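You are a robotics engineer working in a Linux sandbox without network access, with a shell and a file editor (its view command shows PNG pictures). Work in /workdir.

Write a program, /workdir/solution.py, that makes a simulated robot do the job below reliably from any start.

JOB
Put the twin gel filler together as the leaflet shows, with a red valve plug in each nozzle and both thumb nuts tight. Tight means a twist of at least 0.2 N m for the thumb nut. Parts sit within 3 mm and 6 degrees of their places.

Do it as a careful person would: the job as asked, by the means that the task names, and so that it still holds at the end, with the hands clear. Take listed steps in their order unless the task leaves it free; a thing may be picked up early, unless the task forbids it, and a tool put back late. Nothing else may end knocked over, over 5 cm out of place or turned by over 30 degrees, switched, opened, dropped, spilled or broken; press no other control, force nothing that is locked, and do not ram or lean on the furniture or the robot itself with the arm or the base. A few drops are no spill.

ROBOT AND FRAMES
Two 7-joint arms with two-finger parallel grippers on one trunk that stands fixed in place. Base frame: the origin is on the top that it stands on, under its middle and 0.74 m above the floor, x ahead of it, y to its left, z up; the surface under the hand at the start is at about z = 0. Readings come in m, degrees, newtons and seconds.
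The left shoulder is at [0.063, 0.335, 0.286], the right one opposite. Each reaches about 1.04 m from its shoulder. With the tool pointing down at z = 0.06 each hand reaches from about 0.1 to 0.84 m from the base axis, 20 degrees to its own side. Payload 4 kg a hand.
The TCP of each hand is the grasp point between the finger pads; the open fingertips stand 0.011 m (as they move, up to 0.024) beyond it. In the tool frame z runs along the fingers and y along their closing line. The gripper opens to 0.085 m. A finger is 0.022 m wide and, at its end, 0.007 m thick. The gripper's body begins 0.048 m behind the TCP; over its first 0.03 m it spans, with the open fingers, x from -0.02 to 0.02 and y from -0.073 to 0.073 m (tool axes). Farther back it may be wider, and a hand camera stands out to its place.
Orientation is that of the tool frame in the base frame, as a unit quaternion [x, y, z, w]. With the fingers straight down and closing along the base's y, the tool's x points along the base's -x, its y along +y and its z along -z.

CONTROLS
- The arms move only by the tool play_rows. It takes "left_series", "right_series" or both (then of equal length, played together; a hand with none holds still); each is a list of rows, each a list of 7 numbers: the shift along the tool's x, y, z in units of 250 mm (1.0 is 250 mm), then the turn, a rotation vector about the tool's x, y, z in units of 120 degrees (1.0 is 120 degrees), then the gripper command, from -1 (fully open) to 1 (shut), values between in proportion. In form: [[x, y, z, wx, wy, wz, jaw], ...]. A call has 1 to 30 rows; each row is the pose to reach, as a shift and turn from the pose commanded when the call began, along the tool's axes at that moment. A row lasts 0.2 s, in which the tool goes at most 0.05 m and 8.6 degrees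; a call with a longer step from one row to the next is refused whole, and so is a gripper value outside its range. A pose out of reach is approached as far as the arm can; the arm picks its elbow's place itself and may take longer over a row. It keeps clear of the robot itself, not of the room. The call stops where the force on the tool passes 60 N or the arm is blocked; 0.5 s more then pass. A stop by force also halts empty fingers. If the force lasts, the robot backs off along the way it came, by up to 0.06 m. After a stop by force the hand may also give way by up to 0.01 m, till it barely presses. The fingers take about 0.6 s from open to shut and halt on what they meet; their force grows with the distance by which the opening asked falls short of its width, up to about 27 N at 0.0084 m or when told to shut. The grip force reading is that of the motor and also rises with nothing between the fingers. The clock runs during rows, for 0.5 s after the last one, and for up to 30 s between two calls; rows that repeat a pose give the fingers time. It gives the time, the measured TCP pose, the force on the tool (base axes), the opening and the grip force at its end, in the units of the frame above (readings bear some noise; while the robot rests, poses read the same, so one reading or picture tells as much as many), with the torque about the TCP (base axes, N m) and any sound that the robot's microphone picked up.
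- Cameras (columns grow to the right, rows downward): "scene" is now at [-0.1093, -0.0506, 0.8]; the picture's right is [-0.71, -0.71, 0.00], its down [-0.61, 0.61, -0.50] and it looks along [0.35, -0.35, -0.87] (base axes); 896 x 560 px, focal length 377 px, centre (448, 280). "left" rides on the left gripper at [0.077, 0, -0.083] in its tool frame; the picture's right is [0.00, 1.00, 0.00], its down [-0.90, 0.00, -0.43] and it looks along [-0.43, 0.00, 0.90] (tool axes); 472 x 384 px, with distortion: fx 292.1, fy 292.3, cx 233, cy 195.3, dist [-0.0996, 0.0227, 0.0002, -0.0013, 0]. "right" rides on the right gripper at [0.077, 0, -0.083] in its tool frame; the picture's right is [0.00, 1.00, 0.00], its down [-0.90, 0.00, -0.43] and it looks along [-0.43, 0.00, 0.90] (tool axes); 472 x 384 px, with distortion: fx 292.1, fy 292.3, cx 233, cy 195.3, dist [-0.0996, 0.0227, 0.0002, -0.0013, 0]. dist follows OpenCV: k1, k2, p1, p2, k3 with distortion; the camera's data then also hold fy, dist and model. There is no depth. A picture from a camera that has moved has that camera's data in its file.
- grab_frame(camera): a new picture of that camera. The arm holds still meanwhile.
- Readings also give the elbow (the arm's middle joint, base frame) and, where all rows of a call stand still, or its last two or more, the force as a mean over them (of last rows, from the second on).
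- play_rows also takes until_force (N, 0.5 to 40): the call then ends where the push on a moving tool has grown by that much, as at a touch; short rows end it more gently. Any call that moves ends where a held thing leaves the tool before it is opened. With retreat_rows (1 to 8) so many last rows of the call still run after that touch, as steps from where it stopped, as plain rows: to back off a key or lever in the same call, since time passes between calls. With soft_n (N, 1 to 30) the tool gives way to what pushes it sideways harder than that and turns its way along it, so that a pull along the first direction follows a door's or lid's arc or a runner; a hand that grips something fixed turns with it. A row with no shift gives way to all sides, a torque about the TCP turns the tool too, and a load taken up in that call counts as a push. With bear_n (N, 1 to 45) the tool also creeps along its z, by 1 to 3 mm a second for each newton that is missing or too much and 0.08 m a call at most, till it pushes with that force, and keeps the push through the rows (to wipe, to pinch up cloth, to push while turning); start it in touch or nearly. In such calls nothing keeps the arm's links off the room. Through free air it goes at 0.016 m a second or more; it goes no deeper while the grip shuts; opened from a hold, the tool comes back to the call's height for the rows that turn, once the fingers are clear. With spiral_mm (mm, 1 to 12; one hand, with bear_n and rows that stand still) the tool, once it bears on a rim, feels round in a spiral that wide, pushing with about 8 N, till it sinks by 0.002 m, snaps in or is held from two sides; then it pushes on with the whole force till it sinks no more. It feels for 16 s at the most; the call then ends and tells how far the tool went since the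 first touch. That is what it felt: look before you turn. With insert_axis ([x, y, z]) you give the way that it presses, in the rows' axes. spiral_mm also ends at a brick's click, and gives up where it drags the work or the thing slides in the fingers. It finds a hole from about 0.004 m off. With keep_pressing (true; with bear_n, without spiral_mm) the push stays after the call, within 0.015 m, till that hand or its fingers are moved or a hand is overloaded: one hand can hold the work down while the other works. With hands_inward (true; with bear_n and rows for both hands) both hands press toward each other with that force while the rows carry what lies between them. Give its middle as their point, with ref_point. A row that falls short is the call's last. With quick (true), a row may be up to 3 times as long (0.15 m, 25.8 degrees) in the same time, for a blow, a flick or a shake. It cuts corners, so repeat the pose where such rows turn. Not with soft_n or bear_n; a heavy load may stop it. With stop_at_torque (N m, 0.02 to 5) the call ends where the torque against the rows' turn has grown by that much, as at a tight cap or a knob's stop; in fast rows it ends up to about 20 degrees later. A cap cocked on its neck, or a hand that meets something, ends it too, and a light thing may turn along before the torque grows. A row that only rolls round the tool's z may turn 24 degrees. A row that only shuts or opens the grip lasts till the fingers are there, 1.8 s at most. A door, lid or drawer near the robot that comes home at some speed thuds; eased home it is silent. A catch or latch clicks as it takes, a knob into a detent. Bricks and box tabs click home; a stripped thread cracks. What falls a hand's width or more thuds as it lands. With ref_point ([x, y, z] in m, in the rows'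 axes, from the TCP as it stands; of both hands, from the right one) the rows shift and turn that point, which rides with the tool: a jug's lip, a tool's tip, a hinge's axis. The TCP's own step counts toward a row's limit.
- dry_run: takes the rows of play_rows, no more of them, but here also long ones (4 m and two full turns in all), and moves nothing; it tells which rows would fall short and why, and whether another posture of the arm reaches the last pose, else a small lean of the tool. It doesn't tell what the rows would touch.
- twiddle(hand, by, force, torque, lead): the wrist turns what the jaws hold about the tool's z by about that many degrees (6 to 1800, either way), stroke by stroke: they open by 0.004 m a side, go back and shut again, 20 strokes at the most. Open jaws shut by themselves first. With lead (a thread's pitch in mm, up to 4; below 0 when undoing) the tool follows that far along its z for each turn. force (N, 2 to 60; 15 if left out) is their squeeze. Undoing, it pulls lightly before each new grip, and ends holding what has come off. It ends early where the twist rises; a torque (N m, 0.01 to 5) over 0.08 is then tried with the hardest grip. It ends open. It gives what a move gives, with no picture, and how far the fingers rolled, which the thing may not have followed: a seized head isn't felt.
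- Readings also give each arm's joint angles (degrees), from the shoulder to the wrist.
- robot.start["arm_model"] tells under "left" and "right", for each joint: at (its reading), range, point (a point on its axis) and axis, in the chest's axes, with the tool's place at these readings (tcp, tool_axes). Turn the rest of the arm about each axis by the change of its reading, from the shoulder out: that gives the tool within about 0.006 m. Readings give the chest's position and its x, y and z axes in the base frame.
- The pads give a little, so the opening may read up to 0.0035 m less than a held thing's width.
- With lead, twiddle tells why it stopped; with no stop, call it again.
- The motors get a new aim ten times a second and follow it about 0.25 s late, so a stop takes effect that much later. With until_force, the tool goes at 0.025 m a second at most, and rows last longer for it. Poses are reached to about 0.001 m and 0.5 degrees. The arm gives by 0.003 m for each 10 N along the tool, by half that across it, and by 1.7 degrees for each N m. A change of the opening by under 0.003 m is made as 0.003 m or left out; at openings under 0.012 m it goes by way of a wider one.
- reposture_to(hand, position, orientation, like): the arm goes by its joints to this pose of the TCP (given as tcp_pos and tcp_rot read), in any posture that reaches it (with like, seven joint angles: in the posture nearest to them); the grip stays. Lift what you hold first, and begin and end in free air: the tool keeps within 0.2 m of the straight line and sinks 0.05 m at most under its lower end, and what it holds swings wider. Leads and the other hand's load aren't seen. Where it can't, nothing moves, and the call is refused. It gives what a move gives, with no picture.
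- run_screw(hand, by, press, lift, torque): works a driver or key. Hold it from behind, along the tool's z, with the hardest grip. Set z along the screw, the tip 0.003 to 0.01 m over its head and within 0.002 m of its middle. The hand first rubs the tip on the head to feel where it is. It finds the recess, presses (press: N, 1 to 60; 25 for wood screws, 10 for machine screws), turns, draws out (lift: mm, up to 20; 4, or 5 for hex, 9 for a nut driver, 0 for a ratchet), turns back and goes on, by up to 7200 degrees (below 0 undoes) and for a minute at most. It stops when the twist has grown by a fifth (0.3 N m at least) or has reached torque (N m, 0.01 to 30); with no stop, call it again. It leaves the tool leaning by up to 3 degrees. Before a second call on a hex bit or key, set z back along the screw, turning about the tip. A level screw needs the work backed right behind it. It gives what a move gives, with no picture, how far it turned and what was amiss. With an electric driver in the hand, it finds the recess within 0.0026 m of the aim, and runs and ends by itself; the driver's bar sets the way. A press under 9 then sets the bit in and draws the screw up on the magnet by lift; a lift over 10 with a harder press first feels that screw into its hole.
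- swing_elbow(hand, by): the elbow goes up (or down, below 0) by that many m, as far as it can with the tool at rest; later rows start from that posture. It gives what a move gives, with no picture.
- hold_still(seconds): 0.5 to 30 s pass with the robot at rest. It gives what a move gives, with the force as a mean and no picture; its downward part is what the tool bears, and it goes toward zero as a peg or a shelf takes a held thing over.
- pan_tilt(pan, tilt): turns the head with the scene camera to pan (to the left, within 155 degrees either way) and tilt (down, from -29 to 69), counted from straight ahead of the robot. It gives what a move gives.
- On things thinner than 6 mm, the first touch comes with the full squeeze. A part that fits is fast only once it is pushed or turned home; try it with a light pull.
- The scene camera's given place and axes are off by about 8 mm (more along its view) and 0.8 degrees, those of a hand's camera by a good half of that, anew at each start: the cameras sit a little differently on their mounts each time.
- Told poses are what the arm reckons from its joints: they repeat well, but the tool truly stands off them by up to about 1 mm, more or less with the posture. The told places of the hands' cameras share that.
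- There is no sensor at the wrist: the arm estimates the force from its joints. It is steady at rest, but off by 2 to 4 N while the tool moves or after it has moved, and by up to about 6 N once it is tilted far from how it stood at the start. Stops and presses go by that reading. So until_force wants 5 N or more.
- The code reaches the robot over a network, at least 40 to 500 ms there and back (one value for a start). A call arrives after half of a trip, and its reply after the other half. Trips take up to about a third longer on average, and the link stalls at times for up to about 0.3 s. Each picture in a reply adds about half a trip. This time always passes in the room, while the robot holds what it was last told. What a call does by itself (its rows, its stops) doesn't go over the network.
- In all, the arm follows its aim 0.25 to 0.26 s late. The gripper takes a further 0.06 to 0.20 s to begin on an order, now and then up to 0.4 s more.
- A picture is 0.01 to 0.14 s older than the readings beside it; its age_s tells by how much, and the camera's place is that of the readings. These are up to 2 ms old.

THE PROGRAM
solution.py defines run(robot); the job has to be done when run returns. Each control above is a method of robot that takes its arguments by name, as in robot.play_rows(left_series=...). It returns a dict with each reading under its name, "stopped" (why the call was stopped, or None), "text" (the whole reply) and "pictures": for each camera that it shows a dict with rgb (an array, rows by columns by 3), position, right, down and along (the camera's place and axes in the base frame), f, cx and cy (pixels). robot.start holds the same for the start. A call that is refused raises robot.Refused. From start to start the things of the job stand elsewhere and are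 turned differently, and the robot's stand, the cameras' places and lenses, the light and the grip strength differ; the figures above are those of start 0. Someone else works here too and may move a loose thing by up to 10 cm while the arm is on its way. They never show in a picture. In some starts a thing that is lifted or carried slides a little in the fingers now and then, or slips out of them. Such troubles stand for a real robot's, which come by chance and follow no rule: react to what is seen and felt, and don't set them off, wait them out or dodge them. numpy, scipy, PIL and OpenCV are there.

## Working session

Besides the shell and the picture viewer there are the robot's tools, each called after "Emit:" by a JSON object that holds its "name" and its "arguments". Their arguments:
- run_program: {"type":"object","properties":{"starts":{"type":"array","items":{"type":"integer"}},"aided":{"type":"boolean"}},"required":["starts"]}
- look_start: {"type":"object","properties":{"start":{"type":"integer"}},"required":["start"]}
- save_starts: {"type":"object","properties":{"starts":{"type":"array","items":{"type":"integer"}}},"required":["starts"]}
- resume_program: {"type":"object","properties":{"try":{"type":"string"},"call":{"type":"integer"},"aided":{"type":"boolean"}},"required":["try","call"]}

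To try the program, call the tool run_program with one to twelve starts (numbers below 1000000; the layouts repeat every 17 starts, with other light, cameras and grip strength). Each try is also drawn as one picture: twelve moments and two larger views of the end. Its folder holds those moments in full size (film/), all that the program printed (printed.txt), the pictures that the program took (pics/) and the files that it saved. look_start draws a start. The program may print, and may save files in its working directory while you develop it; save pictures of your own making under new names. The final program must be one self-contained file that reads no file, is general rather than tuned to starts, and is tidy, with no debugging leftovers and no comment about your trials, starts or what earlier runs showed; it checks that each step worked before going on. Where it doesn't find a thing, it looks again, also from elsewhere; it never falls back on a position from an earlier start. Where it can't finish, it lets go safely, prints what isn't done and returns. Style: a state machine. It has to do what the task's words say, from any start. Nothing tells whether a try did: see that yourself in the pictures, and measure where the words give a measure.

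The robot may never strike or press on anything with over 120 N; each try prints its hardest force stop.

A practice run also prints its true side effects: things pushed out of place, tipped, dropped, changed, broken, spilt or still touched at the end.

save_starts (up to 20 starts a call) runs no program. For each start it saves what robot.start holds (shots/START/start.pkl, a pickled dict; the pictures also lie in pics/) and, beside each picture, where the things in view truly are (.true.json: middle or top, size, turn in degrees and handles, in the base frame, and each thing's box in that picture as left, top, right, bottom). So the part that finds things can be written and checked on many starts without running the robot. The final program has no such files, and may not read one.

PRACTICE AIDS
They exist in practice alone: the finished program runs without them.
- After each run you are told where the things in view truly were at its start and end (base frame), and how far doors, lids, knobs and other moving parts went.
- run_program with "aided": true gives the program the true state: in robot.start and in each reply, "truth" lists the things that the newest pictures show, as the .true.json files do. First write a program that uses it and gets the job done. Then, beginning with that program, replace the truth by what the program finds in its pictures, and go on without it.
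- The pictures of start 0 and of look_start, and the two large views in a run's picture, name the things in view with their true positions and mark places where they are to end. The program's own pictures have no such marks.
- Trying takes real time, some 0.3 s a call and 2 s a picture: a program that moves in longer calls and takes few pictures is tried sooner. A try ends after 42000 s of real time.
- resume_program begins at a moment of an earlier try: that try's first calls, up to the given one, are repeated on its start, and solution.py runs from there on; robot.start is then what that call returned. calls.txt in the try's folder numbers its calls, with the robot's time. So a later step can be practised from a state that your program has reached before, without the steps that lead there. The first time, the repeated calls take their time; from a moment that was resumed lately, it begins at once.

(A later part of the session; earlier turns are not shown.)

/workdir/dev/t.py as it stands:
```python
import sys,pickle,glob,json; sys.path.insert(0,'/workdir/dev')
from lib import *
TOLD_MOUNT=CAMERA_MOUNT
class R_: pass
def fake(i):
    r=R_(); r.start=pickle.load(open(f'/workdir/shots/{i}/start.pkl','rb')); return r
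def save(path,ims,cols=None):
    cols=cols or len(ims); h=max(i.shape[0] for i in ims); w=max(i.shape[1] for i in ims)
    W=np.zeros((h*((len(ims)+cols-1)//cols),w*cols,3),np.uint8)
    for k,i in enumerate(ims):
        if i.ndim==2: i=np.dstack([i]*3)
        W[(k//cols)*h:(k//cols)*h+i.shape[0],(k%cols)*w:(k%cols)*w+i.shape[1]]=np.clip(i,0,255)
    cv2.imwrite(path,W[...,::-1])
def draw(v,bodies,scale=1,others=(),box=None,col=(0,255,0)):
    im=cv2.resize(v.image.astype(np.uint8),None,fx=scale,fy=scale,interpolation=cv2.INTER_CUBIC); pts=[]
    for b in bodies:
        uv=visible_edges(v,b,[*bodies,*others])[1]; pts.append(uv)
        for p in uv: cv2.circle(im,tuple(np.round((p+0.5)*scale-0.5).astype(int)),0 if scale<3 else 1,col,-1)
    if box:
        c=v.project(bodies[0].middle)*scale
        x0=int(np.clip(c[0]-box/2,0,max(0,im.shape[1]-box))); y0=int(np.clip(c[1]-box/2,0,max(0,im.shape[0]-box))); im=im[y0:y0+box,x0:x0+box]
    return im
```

```bash
cd /workdir/dev && cat r9.py && cat tr.py && cat h_spy.py && cat resume.json; ls
```

```text
from tr import *
run='044_start144'; R=trace(run); S=[r for r in R if 'state' in r]; ims=[]
for k,r in enumerate(S):
    if r['state']=='search' and r['n']<245:
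        j=thaw(S[k+1]['job'],Replay(R,0)); G=[q for q in R if q.get('call')=='grab_frame' and r['n']<q['n']<=S[k+1]['n']]
        V=[view_at(run,q['n'],j) for q in G]; P=[b for b in j.plan.loose if b.kind=='nozzle']
        print(r['n'],[(b.middle,round(tilt(b.T)),round(b.score,2),b.resting) for b in P],[(t['centre'],t['tilt']) for t in V[0].truth if t['name']=='nozzle'][-1:])
        if len(V)==3: ims+=[draw(v,P,2,box=300) for v in V]
save('s1.png',ims,6)
from t import *
import lib, time
np.set_printoptions(precision=1,suppress=True,linewidth=220)
exec(open('/workdir/dev/h_spy.py').read().split('STATES =')[0],lib.__dict__)
from lib import thaw,records
NAMES = {'drip pan': 'pan', 'valve plug': 'plug', 'push bar': 'bar', 'thumb nut': 'nut','filler base':'base'}
class Replay:
    class Refused(Exception): pass
    def __init__(s,R,n): s.start=R[0]['start']; s.q=[r for r in R if 'call' in r and r['n']>n]
    def __getattr__(s,k):
        def call(**a):
            r=s.q.pop(0); assert r['call']==k,(r['call'],k,r['n']); return r['reply']
        return call
_c={}
def trace(run):
    if run not in _c: _c[run]=list(records(glob.glob(f'/workdir/runs/{run}/trace.pkl')[0]))
    return _c[run]
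def job_at(run,n,state=None):
    R=trace(run); r=[r for r in R if 'state' in r and r['n']<=n and state in (None,r['state'])][-1]
    return thaw(r['job'],Replay(R,r['n'])),r['state']
def view_at(run,n,j=None):
    R=trace(run); j=j or job_at(run,n)[0]; r=[r for r in R if r.get('call')=='grab_frame' and r['n']==n][0]
    w=[q for q in R if 'reply' in q and q['n']<n and q['call']!='grab_frame'][-1]['reply'][j.arm.side+'_gripper_width']*1000
    v=View(r['reply']['pictures'][j.arm.side],j.arm.camera); v.fingers=Body('fingers',v.told@inv(TOLD_MOUNT),finger_shape(w)); v.truth=r['reply'].get('truth'); return v
def show(run,a=0,b=9999,kinds=()):
    R=trace(run); j=thaw([r for r in R if 'state' in r][0]['job'],Replay(R,0))
    for r in R[1:]:
        if 'state' in r:
            j=thaw(r['job'],Replay(R,0))
            if a<=r['n']<=b:
                x=''
                if r['state']=='pick': x=f"lean {j.task.grasp.lean} at {j.task.part.middle} tilt {tilt(j.task.part.T):.0f} final {j.final}"
                if j.plan and j.plan.load: L=j.task.grasp.T@j.plan.load.T; x=f'load off {L[:3,3]} {rotation_vector(L)}'
                print(f"== {r['n']} {r['state']} {j.step.kind if j.done<14 else ''} {x}")
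        elif a<=r['n']<=b and 'reply' in r:
            o=r['reply']; s=j.arm.side if j.arm else 'right'; Bi=inv(j.base.T) if j.plan and j.plan.filler else np.eye(4)
            if r['call']=='grab_frame':
                T=[t for t in o.get('truth') or [] if NAMES.get(t['name'],t['name']) in (*kinds,j.step.kind if j.done<14 else '')]
                tcp=apply(Bi,(View(o['pictures'][s],Camera()).told@inv(TOLD_MOUNT))[:3,3]) if s in o['pictures'] else ''
                print(f"  {r['n']} look {tcp}",*[f"{t['name'][-6:]}{apply(Bi,1000*np.array(t['centre']))}t{t['tilt']}" for t in T])
            else:
                ar={k:(round(v,1) if isinstance(v,float) else v) for k,v in r['args'].items() if 'series' not in k and k not in('hand','insert_axis')}
                print(f"  {r['n']} {o['time']} {r['call'][:4]} {ar or ''} {apply(Bi,1000*np.array(o[s+'_tcp_pos']))} w{1000*o[s+'_gripper_width']:.1f} F{np.array(o[s+'_contact_force'])@Bi[:3,:3].T} {(o['stopped'] or '')[:45]} {o.get('sound') or ''}")
        elif 'refused' in r: print(r['n'],'REFUSED',r['refused'])
def states(run):
    R=trace(run); last=None
    for r in R:
        if 'state' in r:
            j=thaw(r['job'],Replay(R,0))
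            if j.done!=last: last=j.done; print('\n',j.step.kind if j.done<14 else 'end',end=': ')
            print(r['n'],r['state'],end=', ')
    print()
if __name__=='__main__':
    if len(sys.argv)==2: states(sys.argv[1])
    else: show(sys.argv[1],int(sys.argv[2]),int(sys.argv[3]),sys.argv[4:])
import pickle, io, json, time, types, traceback
class _P(pickle.Pickler):
    def persistent_id(s, o):
        if isinstance(o, Spy): return ('robot',)
        if o is TABLE: return ('g', 'TABLE')
        if o is ABOUT_BOARD: return ('g', 'ABOUT_BOARD')
        if isinstance(o, Shape):
            for k, v in SHAPES.items():
                if v is o: return ('shape', k)
        if isinstance(o, type) and globals().get(o.__name__) is o and o.__module__ == Job.__module__: return ('g', o.__name__)
class _U(pickle.Unpickler):
    def persistent_load(s, p):
        return s.robot if p[0] == 'robot' else SHAPES[p[1]] if p[0] == 'shape' else globals()[p[1]]
def freeze(job):
    f = io.BytesIO(); _P(f).dump(job); return f.getvalue()
def thaw(blob, robot):
    u = _U(io.BytesIO(blob)); u.robot = robot; job = u.load()
    for k, v in Job(robot).__dict__.items(): job.__dict__.setdefault(k, v)
    if job.plan:
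        job.plan.__dict__.setdefault('shunned', []); job.arm.__dict__.setdefault('evidence', [(0.1*np.eye(5), np.zeros(5)), (np.eye(5), np.array([*job.arm.bias[:2], 0, 0, 0]))]); job.arm.__dict__.setdefault('sense', 1 if job.arm.side == 'right' else -1)
        if job.board and not any(t.kind == 'wall' for t in job.plan.fixed): job.plan.fixed[1:1] = [Body('wall', job.board.T, WALL), Body('unseen', job.board.T, CORNER)]
        for t in job.plan.fixed: t.kind = t.kind.replace('column', 'trunk')
    return job
def records(path):
    with open(path, 'rb') as f:
        while True:
            try: yield pickle.load(f)
            except EOFError: return
class Spy:
    def __init__(s, robot):
        s.robot = robot; s.start = robot.start; s.n = 0; s.f = open('trace.pkl', 'wb'); s.Refused = robot.Refused
    def put(s, **r): pickle.dump(r, s.f); s.f.flush()
    def __getattr__(s, k):
        fn = getattr(s.robot, k)
        def call(**a):
            s.n += 1
            try: o = fn(**a)
            except s.Refused as e:
                s.put(n=s.n, call=k, args=a, refused=str(e)); raise
            s.put(n=s.n, call=k, args=a, reply={q: v for q, v in o.items() if q != 'pictures' or k == 'grab_frame'}, cpu=time.process_time(), wall=time.time()); return o
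        return call
STATES = [k for k, v in vars(Job).items() if k in "find_bench survey search find_base shove choose pick carry line_up insert push release set_aside try_floor press gauge run_down tighten advance finish give_up check inspect".split()]
def _traced(name, fn):
    def state(self):
        if isinstance(self.robot, Spy) and self.robot.f: self.robot.put(n=self.robot.n, state=name, job=freeze(self))
        return fn(self)
    state.__name__ = name
    return state
for _k in STATES: setattr(Job, _k, _traced(_k, getattr(Job, _k)))
def run(robot):
    spy = Spy(robot)
    if robot.start['time'] > 0:
        want = json.load(open('/workdir/dev/resume.json')); patch = want[0][2] if len(want[0]) > 2 else ''; want = [w[:2] for w in want]
        for name, n in want:
            R = list(records(f'/workdir/runs/{name}/trace.pkl'))
            if any(r.get('call') and r['n'] == n and abs(r.get('reply', {}).get('time', -9) - robot.start['time']) < 0.06 for r in R) or len(want) == 1: break
        spy.start = R[0]['start']; spy.put(n=0, start=spy.start); spy.n = n
        for r in R[1:]:
            if r['n'] <= n and 'call' in r: spy.put(**r)
        r = [r for r in R if r['n'] == n and 'state' in r][0]
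        job = thaw(r['job'], spy); job.find_bench = getattr(job, r['state'])
        exec(patch, globals(), dict(job=job, robot=robot))
        first = job.find_bench
        def begin():
            del job.find_bench
            return first()
        job.find_bench = begin
    else:
        spy.put(n=0, start=robot.start); job = Job(spy)
    try: job.run()
    except Exception: traceback.print_exc(limit=-3)
    spy.put(n=spy.n, state='end', job=freeze(job))
[["042_start144", 120, "job.arm._read(robot.start); job.arm.T = job.arm.reading; job.plan.loose = [b for b in job.plan.loose if b.kind != 'nozzle']; job.sought = ('nozzle', np.array([430., -240, 25])); job.setbacks = 1; job.find_bench = job.search"]]a1.py
a2.py
a3.py
a4.py
a5.py
a6.py
a7.py
audit.py
base.py
cache_035_start105.pkl
cache_035_start108.pkl
cal.py
dbg.py
det.py
det2.py
dims.py
e1.py
e2.py
e3.py
e4.py
ed.py
elbows.pkl
grip.py
h_mech.py
h_nut.py
h_spy.py
h_survey.py
h_x.py
hue.py
hue2.py
lay.py
layouts.py
leaf.py
leaflet.png
lib.py
m13.py
m15.pkl
n1.py
off.py
p1.py
p10.py
p11.py
p12.py
p13.py
p14.py
p2.py
p3.py
p4.py
p5.py
p6.py
p7.py
p8.py
p9.py
plantest.py
prof.py
q1.py
q10.py
q11.py
q12.py
q13.py
q14.py
q15.py
q16.py
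q2.out
q2.pkl
q2.py
q3.py
q4.py
q5.py
q6.py
q7.py
q8.py
q9.py
r1.py
r2.py
r3.py
r4.py
r5.py
r6.py
r7.py
r8.py
r9.py
resume.json
rt.py
s0.txt
s1.png
s1.txt
s2.png
s3.png
sfm.py
sheet.py
sock.py
solution_035.py
solution_041.py
src_036
src_040
src_before_tidy
stock.py
sv.py
t.py
tb.py
tr.py
vis.py
x.png
```

```bash
cd /workdir && cat src/70_job.py | head -350
```

```text
# ---------------------------------------------------------------- the job

@dataclass
class Step:
    """A part and its place, as the leaflet shows it."""
    kind: str
    x: float                              # along the base, from its middle
    z: float                              # over the base's foot
    lead: float                           # the straight way down into the place
    centred_on: str = "base"
    lean: float = 30                      # the most that the grasp may lean
    aside: float = 0                      # how far to the side the camera sees past the part
    entered: float = 4                    # how far short of the place a light push may end
    push: float = 0                       # the force that takes it further in the grip
    on_posts: bool = False                # whether it goes over both posts


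def pair(kind, x, *arguments, **options):
    return [Step(kind, side * x, *arguments, **options) for side in (-1, 1)]


STEPS = [
    Step("pan", 0, 12, 6, entered=2.2),
    Step("nozzle plate", 0, 72, 96, aside=65, on_posts=True),
    *pair("nozzle", BORE_X, 54, 26, "nozzle plate"),
    *pair("plug", BORE_X, 83, 12, "nozzle", lean=15, entered=15, push=45),
    *pair("barrel", BORE_X, 88, 15, "nozzle"),
    *pair("piston", BORE_X, 95, 49, "barrel", lean=25, entered=46.5, push=30),
    Step("clamp plate", 0, 144, 46, aside=65, on_posts=True),
    *pair("nut", POST_X, 152, 16, lean=0, entered=11),
    Step("bar", 0, 178, 12, "piston", aside=30, entered=8, push=15),
]
MOUTHS = {        # the points of a part at which the next one enters
    "nozzle plate": [(-BORE_X, 0, 8), (BORE_X, 0, 8)],
    "nozzle": [(0, 0, 41)],
    "barrel": [(0, 0, 56)],
    "piston": [(0, 0, 95)],
}
SURVEY = [        # points of the board and the directions from which to look at them
    (-260, 110, 180), (-260, -80, 0), (-30, -80, 180), (-30, 120, 90),
    (190, 120, 180), (190, -80, 0), (380, -80, 0), (380, 110, 0),
]
OUTSKIRTS = [     # the same for the bench's top round the board
    (460, -80, 0), (460, 120, 0), (300, 240, 90), (150, 240, 90), (0, 240, 90),
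    (-150, 240, 90), (-300, 240, 90), (-420, 120, 180), (-420, -80, 180),
]
# Where loose parts, the base and the leaflet may stand before they have been seen, in the board's frame:
ABOUT_BOARD = Shape().block(520, 260, 0, 105, opaque=False)
ABOUT_BASE = Shape().block(130, 70, BOARD_TOP, BOARD_TOP + POST_TOP, *BOARD_PLACES["base"][:2], opaque=False)
BEHIND_BOARD = Shape().block(330, 200, 0, 268, y=440, opaque=False)
# The wall behind the bench, and the bench's far corner, where other things stand:
WALL = Shape().block(1500, 50, 0, 1200, y=615, opaque=False)
CORNER = Shape().block(130, 100, 0, 300, x=-430, y=490, opaque=False)
PITCH = 1.25
TIGHT = 0.21      # N m
CLEAR = 245       # the TCP's height at which the fingers are above the filler
TOUCH = 7         # N
STROKE = 150      # the wrist's turn on a nut; more would swing the elbow low
PATIENCE = 32     # setbacks in one step


class Job:
    """The state machine: each state is a method that does one thing, checks it and returns the next state."""

    def __init__(self, robot):
        self.robot = robot
        self.arm = self.plan = self.board = None
        self.done = 0                     # steps
        self.setbacks = self.searches = 0    # in the present step
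        self.task = None
        self.which = 0                    # of the poses of the task's place
        self.misses = 0                   # of that place
        self.as_seen = None               # the held part's pose in the tool frame by the last picture alone
        self.sought = None                # the kind of part to look for, and the point about which
        self.hemmed_in = None             # a part that no grasp reaches
        self.inspected = set()            # parts that were found from near by
        self.doubted = np.zeros(3)        # where a part looked wrong from above; found there again, it is trusted
        self.last_views = []              # what the next search may use
        self.measured = False             # whether the filler was measured since a part was last taken
        self.clamp_top = 0.0              # as the fingertips felt it

    def run(self):
        state = self.find_bench
        while state:
            try:
                state = state()
            except (self.robot.Refused, ValueError) as error:
                print(f"Can't go on: {error}")
                state = None if state == self.give_up else self.give_up
        if self.done < len(STEPS):
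            print("Not done:", ", ".join(step.kind for step in STEPS[self.done:]))

    # ------------------------------------------------------------ what the states share

    @property
    def step(self):
        return STEPS[self.done]

    @property
    def base(self):
        return self.plan.filler[0]

    @property
    def held(self):
        return Body(self.plan.load.kind, self.arm.T @ self.plan.load.T)

    @property
    def final(self):
        """Whether the task takes the part to its place in the filler."""
        return self.task.place.on is self.base

    @property
    def on_posts(self):
        return self.final and self.step.on_posts

    @property
    def variation(self):
        """By how much to turn a round of views, so that a second round shows something new."""
        return (0, 30, -30)[self.setbacks % 3]

    def retry(self, reason, state):
        """The state that deals with a setback, unless there have been too many."""
        self.setbacks += 1
        print(f"{self.step.kind}: {reason}")
        return state if self.setbacks < PATIENCE else self.give_up

    def lost(self, reason, part):
        """Forget the part, and look for it about where it was."""
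        if part in self.plan.loose:
            self.plan.loose.remove(part)
        self.sought = part.kind, np.array([*part.middle[:2], 25])
        return self.retry(reason, self.search)

    def hold_failed(self, reason):
        """The state that follows when carrying went wrong."""
        self.arm.grip(0)
        if self.arm.opening > 1.2:
            return self.retry(reason, self.set_aside)
        part, self.plan.load = self.held, None
        return self.lost("it slipped out of the fingers", part)

    def take_stock(self, views):
        """Bring the list of loose parts up to date with the views."""
        plan = self.plan
        for part in list(plan.loose):
            if sum(view.sees(apply(part.T, part.shape.core), set(plan.things) - {part}).mean() for view in views) > 1.5:
                copy = Body(part.kind, part.T)
                refine({copy: (2, 2, 0.5, 0, 0, 1)}, views, set(plan.things) - {part})
                if looks_right(copy, views, set(plan.things) - {part}) < 0.2:
                    plan.loose.remove(part)
        for kind in ("clamp plate", "pan", "bar", "nut", "plug", "nozzle plate", "nozzle", "piston", "barrel"):
            missing = sum(step.kind == kind for step in STEPS) - sum(thing.kind == kind for thing in plan.things)
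            if missing > 0:
                plan.loose += find_parts(kind, missing, views, plan.things)

    def look_carefully(self, look):
        """The views that look() takes while the hand stays above any loose part, known or not."""
        self.arm.rise(160)
        self.plan.fixed.append(Body("unseen", self.board.T, ABOUT_BOARD))
        views = look()
        self.plan.fixed.pop()
        return views

    def look_over(self, places):
        """Views of those places, which are given in the board's frame."""
        sights = [(apply(self.board.T, (x, y, 0)), heading(self.board.T[:3, 0]) + yaw) for x, y, yaw in places]
        return self.look_carefully(partial(self.plan.look_at, sights, 350))

    def seat(self):
        """The present step's place in the base's frame, centred on what truly takes the part."""
        step = self.step
        mouths = [point for part in self.plan.filler if part.kind == step.centred_on
                  for point in apply(inv(self.base.T) @ part.T, MOUTHS.get(part.kind, np.zeros((0, 3))))
                  if abs(point[0] - step.x) < 40]
        x, y, _ = np.mean(mouths, axis=0) if mouths else (step.x, 0, 0)
        yaw = wrap(2 * heading(mouths[1] - mouths[0])) / 2 if len(mouths) == 2 else 0
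        return shift(x, y, step.z) @ turn(z=yaw)

    def final_place(self):
        return Place(self.base, spins(self.step.kind, self.seat()), self.step.lead)

    def goal(self):
        place = self.final_place() if self.final else self.task.place
        return place.on.T @ place.poses[self.which]

    def aim(self, height):
        """The tool's pose that puts the held part so far over its goal.

        A plate hides one post from the camera; after a miss it is turned a little about the other.
        """
        skew = turn(z=(0, 0.4, -0.4)[self.misses % 3] * self.on_posts)
        return shift(z=height) @ self.goal() @ shift(-POST_X) @ skew @ shift(POST_X) @ inv(self.plan.load.T)

    def gap(self):
        """How far the held part is above its goal."""
        return (self.arm.reading @ self.plan.load.T)[2, 3] - self.goal()[2, 3]

    def make_room(self, part):
        """Make it the task to move a loose part that hems this one in; true if there is such a task."""
        self.task = task_to_rest(self.plan, self.board, neighbours(self.plan, part))
        return bool(self.task)

    def choose_pose(self):
        """Pick the place's pose that suits the way the part is held; true if there is one."""
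        place, tool = self.task.place, inv(self.plan.load.T)
        turning = [norm(rotation_vector(inv(self.arm.T) @ place.on.T @ T @ tool)) for T in place.poses]
        score = rate_place(self.plan, place, tool, self.task.grasp.loose, least=-1.5) - 0.02 * np.array(turning)
        self.which = score.argmax()
        return np.isfinite(score.max())

    def take_load(self, part):
        """Measure how the part that was just gripped lies in the fingers."""
        arm, grasp = self.arm, self.task.grasp
        view = arm.look()
        off = inv(arm.T) @ part.T @ grasp.T
        held = Body(part.kind, arm.T @ shift(off[0, 3], 0, off[2, 3]) @ turn(y=rotation_vector(off)[1]) @ inv(grasp.T))
        unsure = 0 if part.resting else 1
        refine({held: (1, 0.5, 0.5 * unsure, 0, 1.5 * unsure, 0.5 * (part.kind in ROUND))}, [view], axes=arm.T[:3, :3])
        seen = fit_held(held, view, arm.opening)
        if seen.score > edge_match(held, [view]) + 0.3:
            held = seen
        self.plan.loose.remove(part)
        self.plan.load = Body(part.kind, inv(arm.T) @ held.T)
        self.as_seen = inv(arm.T) @ seen.T

    def see_load(self, view):
        """See how the part lies in the fingers now; by how many degrees it has swung, or None if it isn't there."""
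        arm, load = self.arm, self.plan.load
        seen = fit_held(Body(load.kind, arm.T @ self.as_seen), view, arm.opening)
        if not arm.holds(self.task.grasp.width) or seen.score < 0.25:
            return None
        if pixels_apart(seen, arm.T @ self.as_seen, view) < 1.5:
            return 0
        before, self.as_seen = load.T, inv(arm.T) @ seen.T
        load.T = self.as_seen
        return angle_between(before[:3, 2], load.T[:3, 2])

    def see_place(self, view, slack):
        """Measure where the place is; true if it is in the view as expected.

        Past a plate, too little of the filler shows to tell how it is turned.
        """
        plan = self.plan
        others = [*plan.things, self.held]
        group = tuple(plan.filler) if self.final else (self.board,)
        refine({group: (slack, slack, 0, 0, 0, 0 if self.on_posts else slack / 4)}, [view], others)
        if not self.final:
            return True
        mates = [part for part in plan.filler[1:] if part.kind == self.step.centred_on]
        if mates:
            refine({part: (slack / 3, slack / 3, 0, 0, 0, 0) for part in mates}, [view], others, spreads=(2, 1.5, 1.2))
        return max(edge_match(part, [view], others) for part in plan.filler) > 0.35

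    def tool_over(self, T, opening, part):
        """The best pose of the upright tool with its fingertips at T, or None."""
        tools = np.array([T @ downward(yaw) @ shift(z=-fingertip(opening)) for yaw in range(0, 360, 15)])
        score = self.plan.rate(np.stack([shift(z=up) @ tools for up in (1, 15, 35)], 1), opening, 0, [part])
        score -= 0.03 * norm(rotation_vector(inv(self.arm.T) @ tools), axis=1)
        return tools[score.argmax()] if np.isfinite(score.max()) else None

    def feel(self, part, opening, force=0, point=None):
        """Touch the part's top, or that point of it, and press on it; how far it is above where it belongs, or None."""
        arm, step = self.arm, STEPS[self.plan.filler.index(part) - 1]
        point = point or (0, 0, part.shape.height)
        x, y, z = apply(part.T, point)
        home = self.base.T[2, 3] + step.z
        tool = self.tool_over(shift(x, y, home + point[2]), opening, part)
        if tool is None:
            return None
        above = max(z - home - point[2], 0) + 8
        arm.rise(tool[2, 3] + above + 10)
        arm.grip(opening)
        if not (self.plan.travel(shift(z=above + 10) @ tool) and arm.move(shift(z=above) @ tool)):
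            return None
        touched = not arm.lower(above + 7, TOUCH)
        if touched and force:
            arm.bear(force)
        arm.look()
        height = arm.T[2, 3] - tool[2, 3]
        arm.back_off(25)
        part.T[2, 3] = home + height
        return height if touched else None

    # ------------------------------------------------------------ states: finding

    def find_bench(self):
        """Find the board with the head's camera, and choose the arm."""
        robot = self.robot
        T = find_board([View(robot.start["pictures"]["scene"], Camera())])
        for pan, down in itertools.product((0, -45, 45, -90, 90), (60, 45)):
            if T is None:
                robot.pan_tilt(pan=pan, tilt=down)
                T = find_board([View(robot.grab_frame(camera="scene")["pictures"]["scene"], Camera())])
        if T is None:
            print("The board is nowhere to be seen.")
            return None
        self.board = Body("board", T)
        arms = Arm(robot, "left"), Arm(robot, "right")
        self.arm, idle = sorted(arms, key=lambda arm: norm(arm.shoulder - T[:3, 3]))
        self.plan = Planner(self.arm)
        self.plan.fixed += [Body("wall", T, WALL), Body("unseen", T, CORNER)]
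        by_the_wall = apply(inv(T), idle.shoulder)[1] > 0
        idle.park(heading(-T[:3, 0 if by_the_wall else 1]))
        self.arm.rise(320)
        return self.survey

    def survey(self):
        """Look over the board, set the hand's camera right by it, and find everything."""
        plan, board = self.plan, self.board
        plan.fixed += [Body("unseen", board.T, shape) for shape in (ABOUT_BASE, BEHIND_BOARD)]
        views = self.look_over(SURVEY)
        del plan.fixed[-2:]
        base, *plates = calibrate(views, board) if len(views) > 4 else (None,)
        if not base or edge_match(board, views, [base, *plates]) < 0.5:
            self.setbacks += 4
            return self.retry("the board wasn't made out", self.survey)
        plan.fixed += [board, find_leaflet(views, board) or Body("unseen", board.T, BEHIND_BOARD)]
        plan.filler = [base]
        plan.loose = [plate for plate in plates if edge_match(plate, views, [base]) > 0.5]
        for plate in plan.loose:
            plate.resting, plate.score, plate.margin = True, 1, 1
        found = edge_match(base, views) > 0.55 or find_filler(views, plan.filler, plan.fixed)
        self.take_stock(views)
        return self.choose if found else self.retry("the base wasn't found", self.find_base)

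    def search(self):
        """Look from several sides where a part should be; if it isn't there, and now and then, over the whole bench."""
        plan, views, (kind, point) = self.plan, self.last_views, self.sought
        known, self.last_views = set(plan.loose), []
        self.searches += 1
        self.arm.grip(40)
        for distance in (240, 380) if self.searches % 4 else ():
            look = partial(plan.look_round, point, distance, self.variation)
            self.take_stock(views + self.look_carefully(look))
            found = [part for part in plan.loose if part not in known and part.kind == kind]
            if found:
                self.inspected.update(part for part in found if norm(part.middle - point) < 60)
                return self.choose
        self.take_stock(self.look_over(SURVEY + OUTSKIRTS))
        return self.choose

    def find_base(self):
        """Measure from several sides where the filler stands and how it is turned."""
        plan = self.plan
        if plan.load and self.on_posts:   # a plate would hide it
            plan.loose.append(self.put_down())
        self.arm.rise(CLEAR + 70)
        if not plan.load:
            self.arm.grip(FULLY_OPEN)
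        views = plan.look_round(self.base.T[:3, 3], 450, self.variation)
```

```bash
cd /workdir && sed -n 351,700p src/70_job.py
```

```text
        self.measured = find_filler(views, plan.filler, plan.fixed)
        if not self.measured:
            self.setbacks += 3
            return self.retry("the base wasn't found", self.find_base)
        return self.carry if plan.load else self.choose

    # ------------------------------------------------------------ states: moving a part

    def choose(self):
        """Decide which part to take and how: straight to its place if a grasp allows it, else to a rest first."""
        plan, step = self.plan, self.step
        if step.on_posts and not self.measured:
            return self.find_base
        parts = sorted((part for part in plan.loose if part.kind == step.kind), key=lambda part: -part.score)
        if not parts:
            self.setbacks += 3
            self.sought = step.kind, self.base.middle * (1, 1, 0.3)
            return self.retry("none was found", self.search)
        seat = (self.base.T @ self.seat())[:3, 3]
        in_the_way = [part for part in parts if norm(part.middle - seat) < 70 and part.T[2, 3] > 15]
        parts = in_the_way or parts
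        for part in parts:
            if part not in self.inspected and (part.score < 0.45 or tilt(part.T) > 30 or not part.resting):
                plan.loose.remove(part)
                self.sought, self.setbacks = (part.kind, part.middle), self.setbacks + 1
                return self.search if self.setbacks < PATIENCE else self.give_up
        if self.setbacks > 6 and self.make_room(parts[0]):
            return self.pick
        upright = [grasp for grasp in grasps(step.kind) if grasp.lean <= step.lean]
        tasks = [task for part in parts for task in ways_to_take(plan, part, upright)[:8]]
        self.task = best_task(plan, tasks, self.final_place()) or task_to_rest(plan, self.board, parts)
        if self.task:
            return self.pick
        self.setbacks += 1
        if parts[0] not in self.inspected:
            return self.lost("no grasp reaches it as it was seen", parts[0])
        self.hemmed_in = parts[0]
        return self.retry("no grasp reaches it", self.pick if self.make_room(parts[0]) else self.shove)

    def shove(self):
        """Push a part that no grasp reaches into the open."""
        arm, part = self.arm, self.hemmed_in
        found = way_to_shove(self.plan, self.board, part)
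        if not found:
            self.setbacks += 2
            return self.lost("it can't be pushed free", part)
        tool, way = found
        arm.grip(0)
        if self.plan.travel(shift(z=50) @ tool):
            if arm.move(tool, until_force=TOUCH + 2):
                arm.move(shift(*way) @ tool, until_force=TOUCH + 2)
                part.T = shift(*(arm.T - tool)[:3, 3] - 10 * unit(way)) @ part.T
                arm.move(shift(*-6 * unit(way)) @ arm.T)
            arm.rise(tool[2, 3] + 50)
        return self.lost("pushed aside", part)

    def pick(self):
        """Look at the part from above the grasp, take it and lift it."""
        arm, plan, task = self.arm, self.plan, self.task
        part = task.part
        part.T = task.T
        arm.grip(task.opening)
        if not plan.travel(part.T @ task.grasp.T @ shift(z=-HOVER)):
            return self.lost("the hand didn't get to it", part)
        view, others = arm.look(), set(plan.things) - {part}
        seen = fit_closely(part, view, others)
        near = norm(seen.middle - part.middle) < (5 if part.kind in ROUND else 12)
        if near and looks_right(seen, [view], others) > 0.27:
            part.T = seen.T
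        elif norm(part.middle - self.doubted) > 3:
            self.doubted, self.last_views = part.middle, [view]
            return self.lost("it isn't where it was", part)
        tool = part.T @ task.grasp.T
        reached = (arm.move(tool @ shift(z=-18))
                   and any(arm.move(tool, until_force=force) for force in (TOUCH + 2, TOUCH)))
        if reached or norm((arm.T - tool)[:3, 3]) < 2:
            arm.grip(0)
        if not arm.holds(task.grasp.width) or arm.asked:
            arm.grip(task.opening)
            arm.back_off(HOVER)
            return self.lost("the grasp missed", part)
        self.take_load(part)
        arm.rise(arm.T[2, 3] + 40)
        self.misses, self.measured = 0, False
        return self.carry

    def carry(self):
        """Bring the part over its place, and see how it lies in the fingers and where the place is now."""
        arm, plan = self.arm, self.plan
        if not arm.holds(self.task.grasp.width) or not self.choose_pose():
            return self.hold_failed("it can't be put in place as it is held")
        over = self.aim(self.task.place.lead + 25 + plan.sag)
        aside = self.step.aside * self.final * self.base.T[:3, 1]
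        if not any(arm.holds(self.task.grasp.width) and plan.travel(shift(*side * aside) @ over) for side in (-1, 1)):
            return self.hold_failed("no way leads to its place")
        view = arm.look()
        swung = self.see_load(view)
        if swung is None:
            return self.hold_failed("it lies askew in the fingers")
        if not self.see_place(view, 2):
            return self.retry("the filler isn't where it was", self.find_base)
        return self.retry("it has swung in the fingers", self.carry) if swung > 5 else self.line_up

    def line_up(self):
        """Hold the part just over its place, and correct by one more picture."""
        arm, lead = self.arm, self.task.place.lead
        if not arm.move(self.aim(lead + 7), 100):
            return self.hold_failed("the way down is blocked")
        view = arm.look()
        swung = self.see_load(view)
        if swung is None:
            return self.hold_failed("it lies askew in the fingers")
        if self.gap() < lead:             # it has slid down into its place; lifting it could pull a barrel off
            return self.insert
        if swung > 5:
            return self.back_out("it has swung in the fingers")
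        self.see_place(view, 0.7)
        return self.insert if arm.move(self.aim(lead + 4)) else self.back_out("the way down is blocked")

    def insert(self):
        """Lower the part into its place; after a miss, feel for the opening."""
        arm, step, lead = self.arm, self.step, self.task.place.lead
        entered = (step.entered if self.final else 4) + 0.5 * min(self.misses, 2)
        if self.on_posts:                 # if one end catches, the plate swings in the fingers before a push is felt
            swung = self.see_load(arm.look()) if arm.lower(self.gap() - lead + 8, TOUCH) else None
            if swung is None or swung > 2.5:
                return self.back_out("it caught on a post")
        arm.lower(self.gap() + 5, TOUCH)
        if self.gap() > entered and self.misses % 2 and not self.on_posts:
            arm.bear(TOUCH + 2, spiral=4)
            arm.lower(self.gap() + 5, TOUCH)
        if self.gap() > entered or not arm.holds(self.task.grasp.width):
            return self.back_out(f"it stopped {self.gap():.0f} mm short")
        return self.push if self.final and step.push and self.gap() > 1.5 else self.release

    def push(self):
        """Push a part that sits tight further in."""
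        arm, step = self.arm, self.step
        if step.kind == "plug":
            arm.bear(step.push, spiral=4)
            if self.gap() < 4:
                off_centre = (self.held.T - self.base.T @ shift(step.x))[:2, 3]
                arm.move(shift(*np.clip(-off_centre, -2, 2)) @ arm.T)
                self.see_place(arm.look(), 2)
        else:
            arm.lower(self.gap() + 1 + 0.3 * step.push, step.push)
        return self.release if self.gap() < step.lead - 4 else self.back_out("it didn't go in")

    def back_out(self, reason):
        """Lift the part out of its place. A plate is levelled first: askew, it would bind and lift the base."""
        arm = self.arm
        if self.on_posts and self.see_load(arm.look()):
            arm.move(self.aim(self.gap() + POST_X * np.radians(tilt(self.held.T))), until_force=2 * TOUCH)
        self.misses += 1
        arm.rise(self.aim(self.task.place.lead + 20)[2, 3])
        if not arm.holds(self.task.grasp.width) or self.misses > 3:
            return self.hold_failed(reason)
        return self.retry(reason, self.carry)

    def release(self):
        """Let go, back off, and see that the part stays as it was put."""
        arm, plan = self.arm, self.plan
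        part = Body(plan.load.kind, shift(z=max(self.gap(), 0) * (self.final and self.step.entered > 4)) @ self.goal())
        put = part.T
        arm.grip(self.task.grasp.loose)
        plan.load = None
        arm.back_off(45)
        view = arm.look()
        refine({part: (1.5, 1.5, 0, 1, 1, 1)}, [view], plan.things)
        stays = edge_match(part, [view], plan.things) > 0.28 and norm((part.T - put)[:3, 3]) < 3.5
        part.T = shift(*(part.middle - apply(put, part.shape.middle))[:2]) @ put
        if tilt(put) > 30:
            return self.lost("laid on its side for a better grasp", part)
        if not stays:
            arm.rise(CLEAR)
            return self.lost("it didn't stay as it was put", part)
        if self.final:
            plan.filler.append(part)
            checks = {"pan": self.try_floor, "clamp plate": self.gauge, "nut": self.run_down}
            return checks.get(part.kind, self.press if self.step.push else self.advance)
        part.resting, part.score, part.margin = True, 1, 1.5
        plan.loose.append(part)
        self.inspected.add(part)
        arm.rise(150)
        return self.retry(f"a {part.kind} was set down for a better grasp", self.choose)

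    def set_aside(self):
        """Put down what the fingers hold, however it lies in them, and look for it there."""
        return self.lost("put down to be taken anew", self.put_down())

    def put_down(self):
        """Lower the held part onto a free spot and let go; the part as it was then."""
        arm, plan, part = self.arm, self.plan, self.held
        foot = (*part.middle[:2], apply(part.T, part.shape.hull)[:, 2].min())
        for spot in free_spots(plan, self.board, part.middle):
            if plan.travel(shift(*apply(self.board.T, spot) + 30 * UP - foot) @ part.T @ inv(plan.load.T)):
                break
        arm.lower(arm.T[2, 3], TOUCH)
        arm.grip(max(arm.opening + 10, 14))
        part, plan.load = self.held, None
        arm.back_off(HOVER)
        return part

    # ------------------------------------------------------------ states: making fast

    def unfit(self, reason):
        """Count the last part as loose again."""
        self.task.part = self.plan.filler.pop()
        self.task.part.resting, self.task.part.score = True, 1
        self.plan.loose.append(self.task.part)
        self.inspected.add(self.task.part)
        self.arm.rise(CLEAR)
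        return self.retry(reason, self.choose)

    def try_floor(self):
        """Feel toward two corners of its floor that the pan lies between its rails, not on one."""
        for point in ((-30, -8, 4), (30, 8, 4)):
            height = self.feel(self.plan.filler[-1], 0, point=point)
            if height is not None and height > 1.3:
                return self.lost("it lies on a rail", self.plan.filler.pop())
        return self.advance

    def press(self):
        """Feel with the fingertips that the part is home, and press it there if it isn't."""
        for force, most in ((0, 1.5), (45, 2), (45, 3)):
            height = self.feel(self.plan.filler[-1], 0, force)
            if height is not None and -4 < height < most:
                return self.advance
        return self.unfit("it didn't go home")

    def gauge(self):
        """Feel that the clamp plate lies on the barrels; the nuts are measured against that height."""
        self.clamp_top = self.feel(self.plan.filler[-1], 14)
        if self.clamp_top is None or abs(self.clamp_top) > 2.5:
            return self.unfit("it doesn't lie on the barrels")
        return self.advance

    def reach_nut(self, nut):
        """Put the open fingers about the nut, with the wrist ready for a stroke; true if they came there."""
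        grasp = next(grasp for grasp in grasps("nut") if not grasp.lean)
        tools = np.array([nut.T @ turn(z=yaw) @ grasp.T for yaw in range(0, 360, 5)])
        tool = tools[np.abs(self.arm.posture(tools)[3] - STROKE / 2).argmin()]
        self.arm.grip(grasp.loose)
        return (self.plan.travel(shift(z=35) @ tool) and self.arm.move(shift(z=18) @ tool)
                and self.arm.move(tool, until_force=TOUCH + 2))

    def run_down(self):
        """Screw the nut down till it nearly touches: tightened alone, it would lever the clamp plate up."""
        arm, nut = self.arm, self.plan.filler[-1]
        height = self.feel(nut, 14)
        if height is None or height > self.step.entered:
            return self.unfit("it doesn't sit on the thread")
        way = height - self.clamp_top - 0.4
        if way < 0.5:
            return self.tighten if self.step.x > 0 else self.advance
        count = int(np.ceil(way / PITCH * 360 / STROKE))
        stroke = way / PITCH * 360 / count
        if self.reach_nut(nut):
            for k in range(count):
                back = stroke if k < count - 1 else 0
                if not (arm.roll(0, stroke, way / count, stop_at_torque=0.5) and arm.roll(36, -back)):
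                    break
        arm.grip(36)
        arm.back_off(35)
        self.setbacks += 2
        return self.run_down if self.setbacks < PATIENCE else self.retry("it doesn't screw down", self.give_up)

    def wring(self, nut):
        """Turn the nut as hard as the fingers can; the most twist that was felt.

        The twist rises and falls as the pads slip over the nut's facets, so the last stroke is read in many steps.
        """
        arm = self.arm
        reached = self.reach_nut(nut)
        idle, felt = [arm.torque[2]], []
        for steps, back in ((1, STROKE), (8, 0)) if reached else ():
            for _ in range(steps):
                arm.roll(0, STROKE / steps, stop_at_torque=0.7)
                felt.append(arm.torque[2])
            arm.roll(36, max(arm.twist - STROKE / 2, -back))
            idle.append(arm.torque[2])
        arm.back_off(35)
        return max(felt, default=idle[0]) - np.mean(idle)

    def tighten(self):
        """Tighten the nuts by turns, till each has borne the twist after the other's first turn."""
        first, second = self.plan.filler[-2:]
        self.wring(second)
        slack = [first, second]
        for _ in range(4):
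            slack = [nut for nut in slack if self.wring(nut) < TIGHT]
        return self.retry("the nuts don't get tight", self.give_up) if slack else self.advance

    def advance(self):
        print(f"{self.step.kind}: in place")
        self.done, self.setbacks, self.searches = self.done + 1, 0, 0
        self.arm.rise(CLEAR)
        return self.choose if self.done < len(STEPS) else self.finish

    # ------------------------------------------------------------ states: ending

    def finish(self):
        self.arm.rise(CLEAR + 80)
        print("The filler is put together.")

    def give_up(self):
        """Let go safely, and take the hand out of the way."""
        if self.plan and self.plan.load:
            self.put_down()
        if self.plan:
            self.arm.rise(CLEAR + 80)


def run(robot):
    Job(robot).run()
```

```bash
cd /workdir/dev && time python3 r9.py; cat t.py; grep -n "nozzle" ../src/20_shapes.py; nproc
```

```text
120 [(array([ 427.1, -254. ,   22. ]), 55, np.float64(0.34), True)] [([0.428, -0.238, 0.022], 57)]
149 [(array([ 272.7, -372.2,   15.6]), 48, np.float64(0.33), False)] [([0.428, -0.238, 0.022], 57)]
157 [(array([ 436.6, -246. ,   28.8]), 90, np.float64(0.33), True)] [([0.428, -0.238, 0.022], 57)]
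168 [(array([ 436.7, -243.5,   32.9]), 123, np.float64(0.36), True)] [([0.428, -0.238, 0.022], 57)]
206 [(array([ 427.1, -239.4,   21.9]), 56, np.float64(0.69), False)] [([0.428, -0.238, 0.022], 57)]
224 [(array([ 454.1, -238.6,   28.8]), 90, np.float64(0.35), True)] [([0.439, -0.227, 0.022], 56)]
235 [(array([ 437.9, -228. ,   22.6]), 55, np.float64(0.8), False)] [([0.439, -0.227, 0.022], 56)]
import sys,pickle,glob,json; sys.path.insert(0,'/workdir/dev')
from lib import *
TOLD_MOUNT=CAMERA_MOUNT
class R_: pass
def fake(i):
    r=R_(); r.start=pickle.load(open(f'/workdir/shots/{i}/start.pkl','rb')); return r
def save(path,ims,cols=None):
    cols=cols or len(ims); h=max(i.shape[0] for i in ims); w=max(i.shape[1] for i in ims)
    W=np.zeros((h*((len(ims)+cols-1)//cols),w*cols,3),np.uint8)
    for k,i in enumerate(ims):
        if i.ndim==2: i=np.dstack([i]*3)
        W[(k//cols)*h:(k//cols)*h+i.shape[0],(k%cols)*w:(k%cols)*w+i.shape[1]]=np.clip(i,0,255)
    cv2.imwrite(path,W[...,::-1])
def draw(v,bodies,scale=1,others=(),box=None,col=(0,255,0)):
    im=cv2.resize(v.image.astype(np.uint8),None,fx=scale,fy=scale,interpolation=cv2.INTER_CUBIC); pts=[]
    for b in bodies:
        uv=visible_edges(v,b,[*bodies,*others])[1]; pts.append(uv)
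        for p in uv: cv2.circle(im,tuple(np.round((p+0.5)*scale-0.5).astype(int)),0 if scale<3 else 1,col,-1)
    if box:
        c=v.project(bodies[0].middle)*scale
        x0=int(np.clip(c[0]-box/2,0,max(0,im.shape[1]-box))); y0=int(np.clip(c[1]-box/2,0,max(0,im.shape[0]-box))); im=im[y0:y0+box,x0:x0+box]
    return im
140:BOARD_PLACES = {"base": (0, 45, 8), "nozzle plate": (-245, 35, 18), "clamp plate": (-245, -48, 18)}
141:SOCKETS = {"nozzle": ((310, 38), (310, 113)), "plug": ((205, -36), (150, -36))}
142:SOCKET_FLOOR, SOCKET_DEPTH = 10, {"nozzle": 26, "plug": 12}
185:    for kind, r, bore, top in (("nozzle", 13, 8.8, 36), ("plug", 7, 4.5, 22)):
188:    for kind, side in itertools.product(("nozzle plate", "clamp plate"), (-1, 1)):
201:    "nozzle plate": plate_shape(5.5, 9.3),
202:    "nozzle": Shape().rod(8, 0, 16, foot=3, painted=False).rod(8, 16, 26, painted=False)
2
real	0m0.850s
user	0m0.853s
sys	0m0.175s
```

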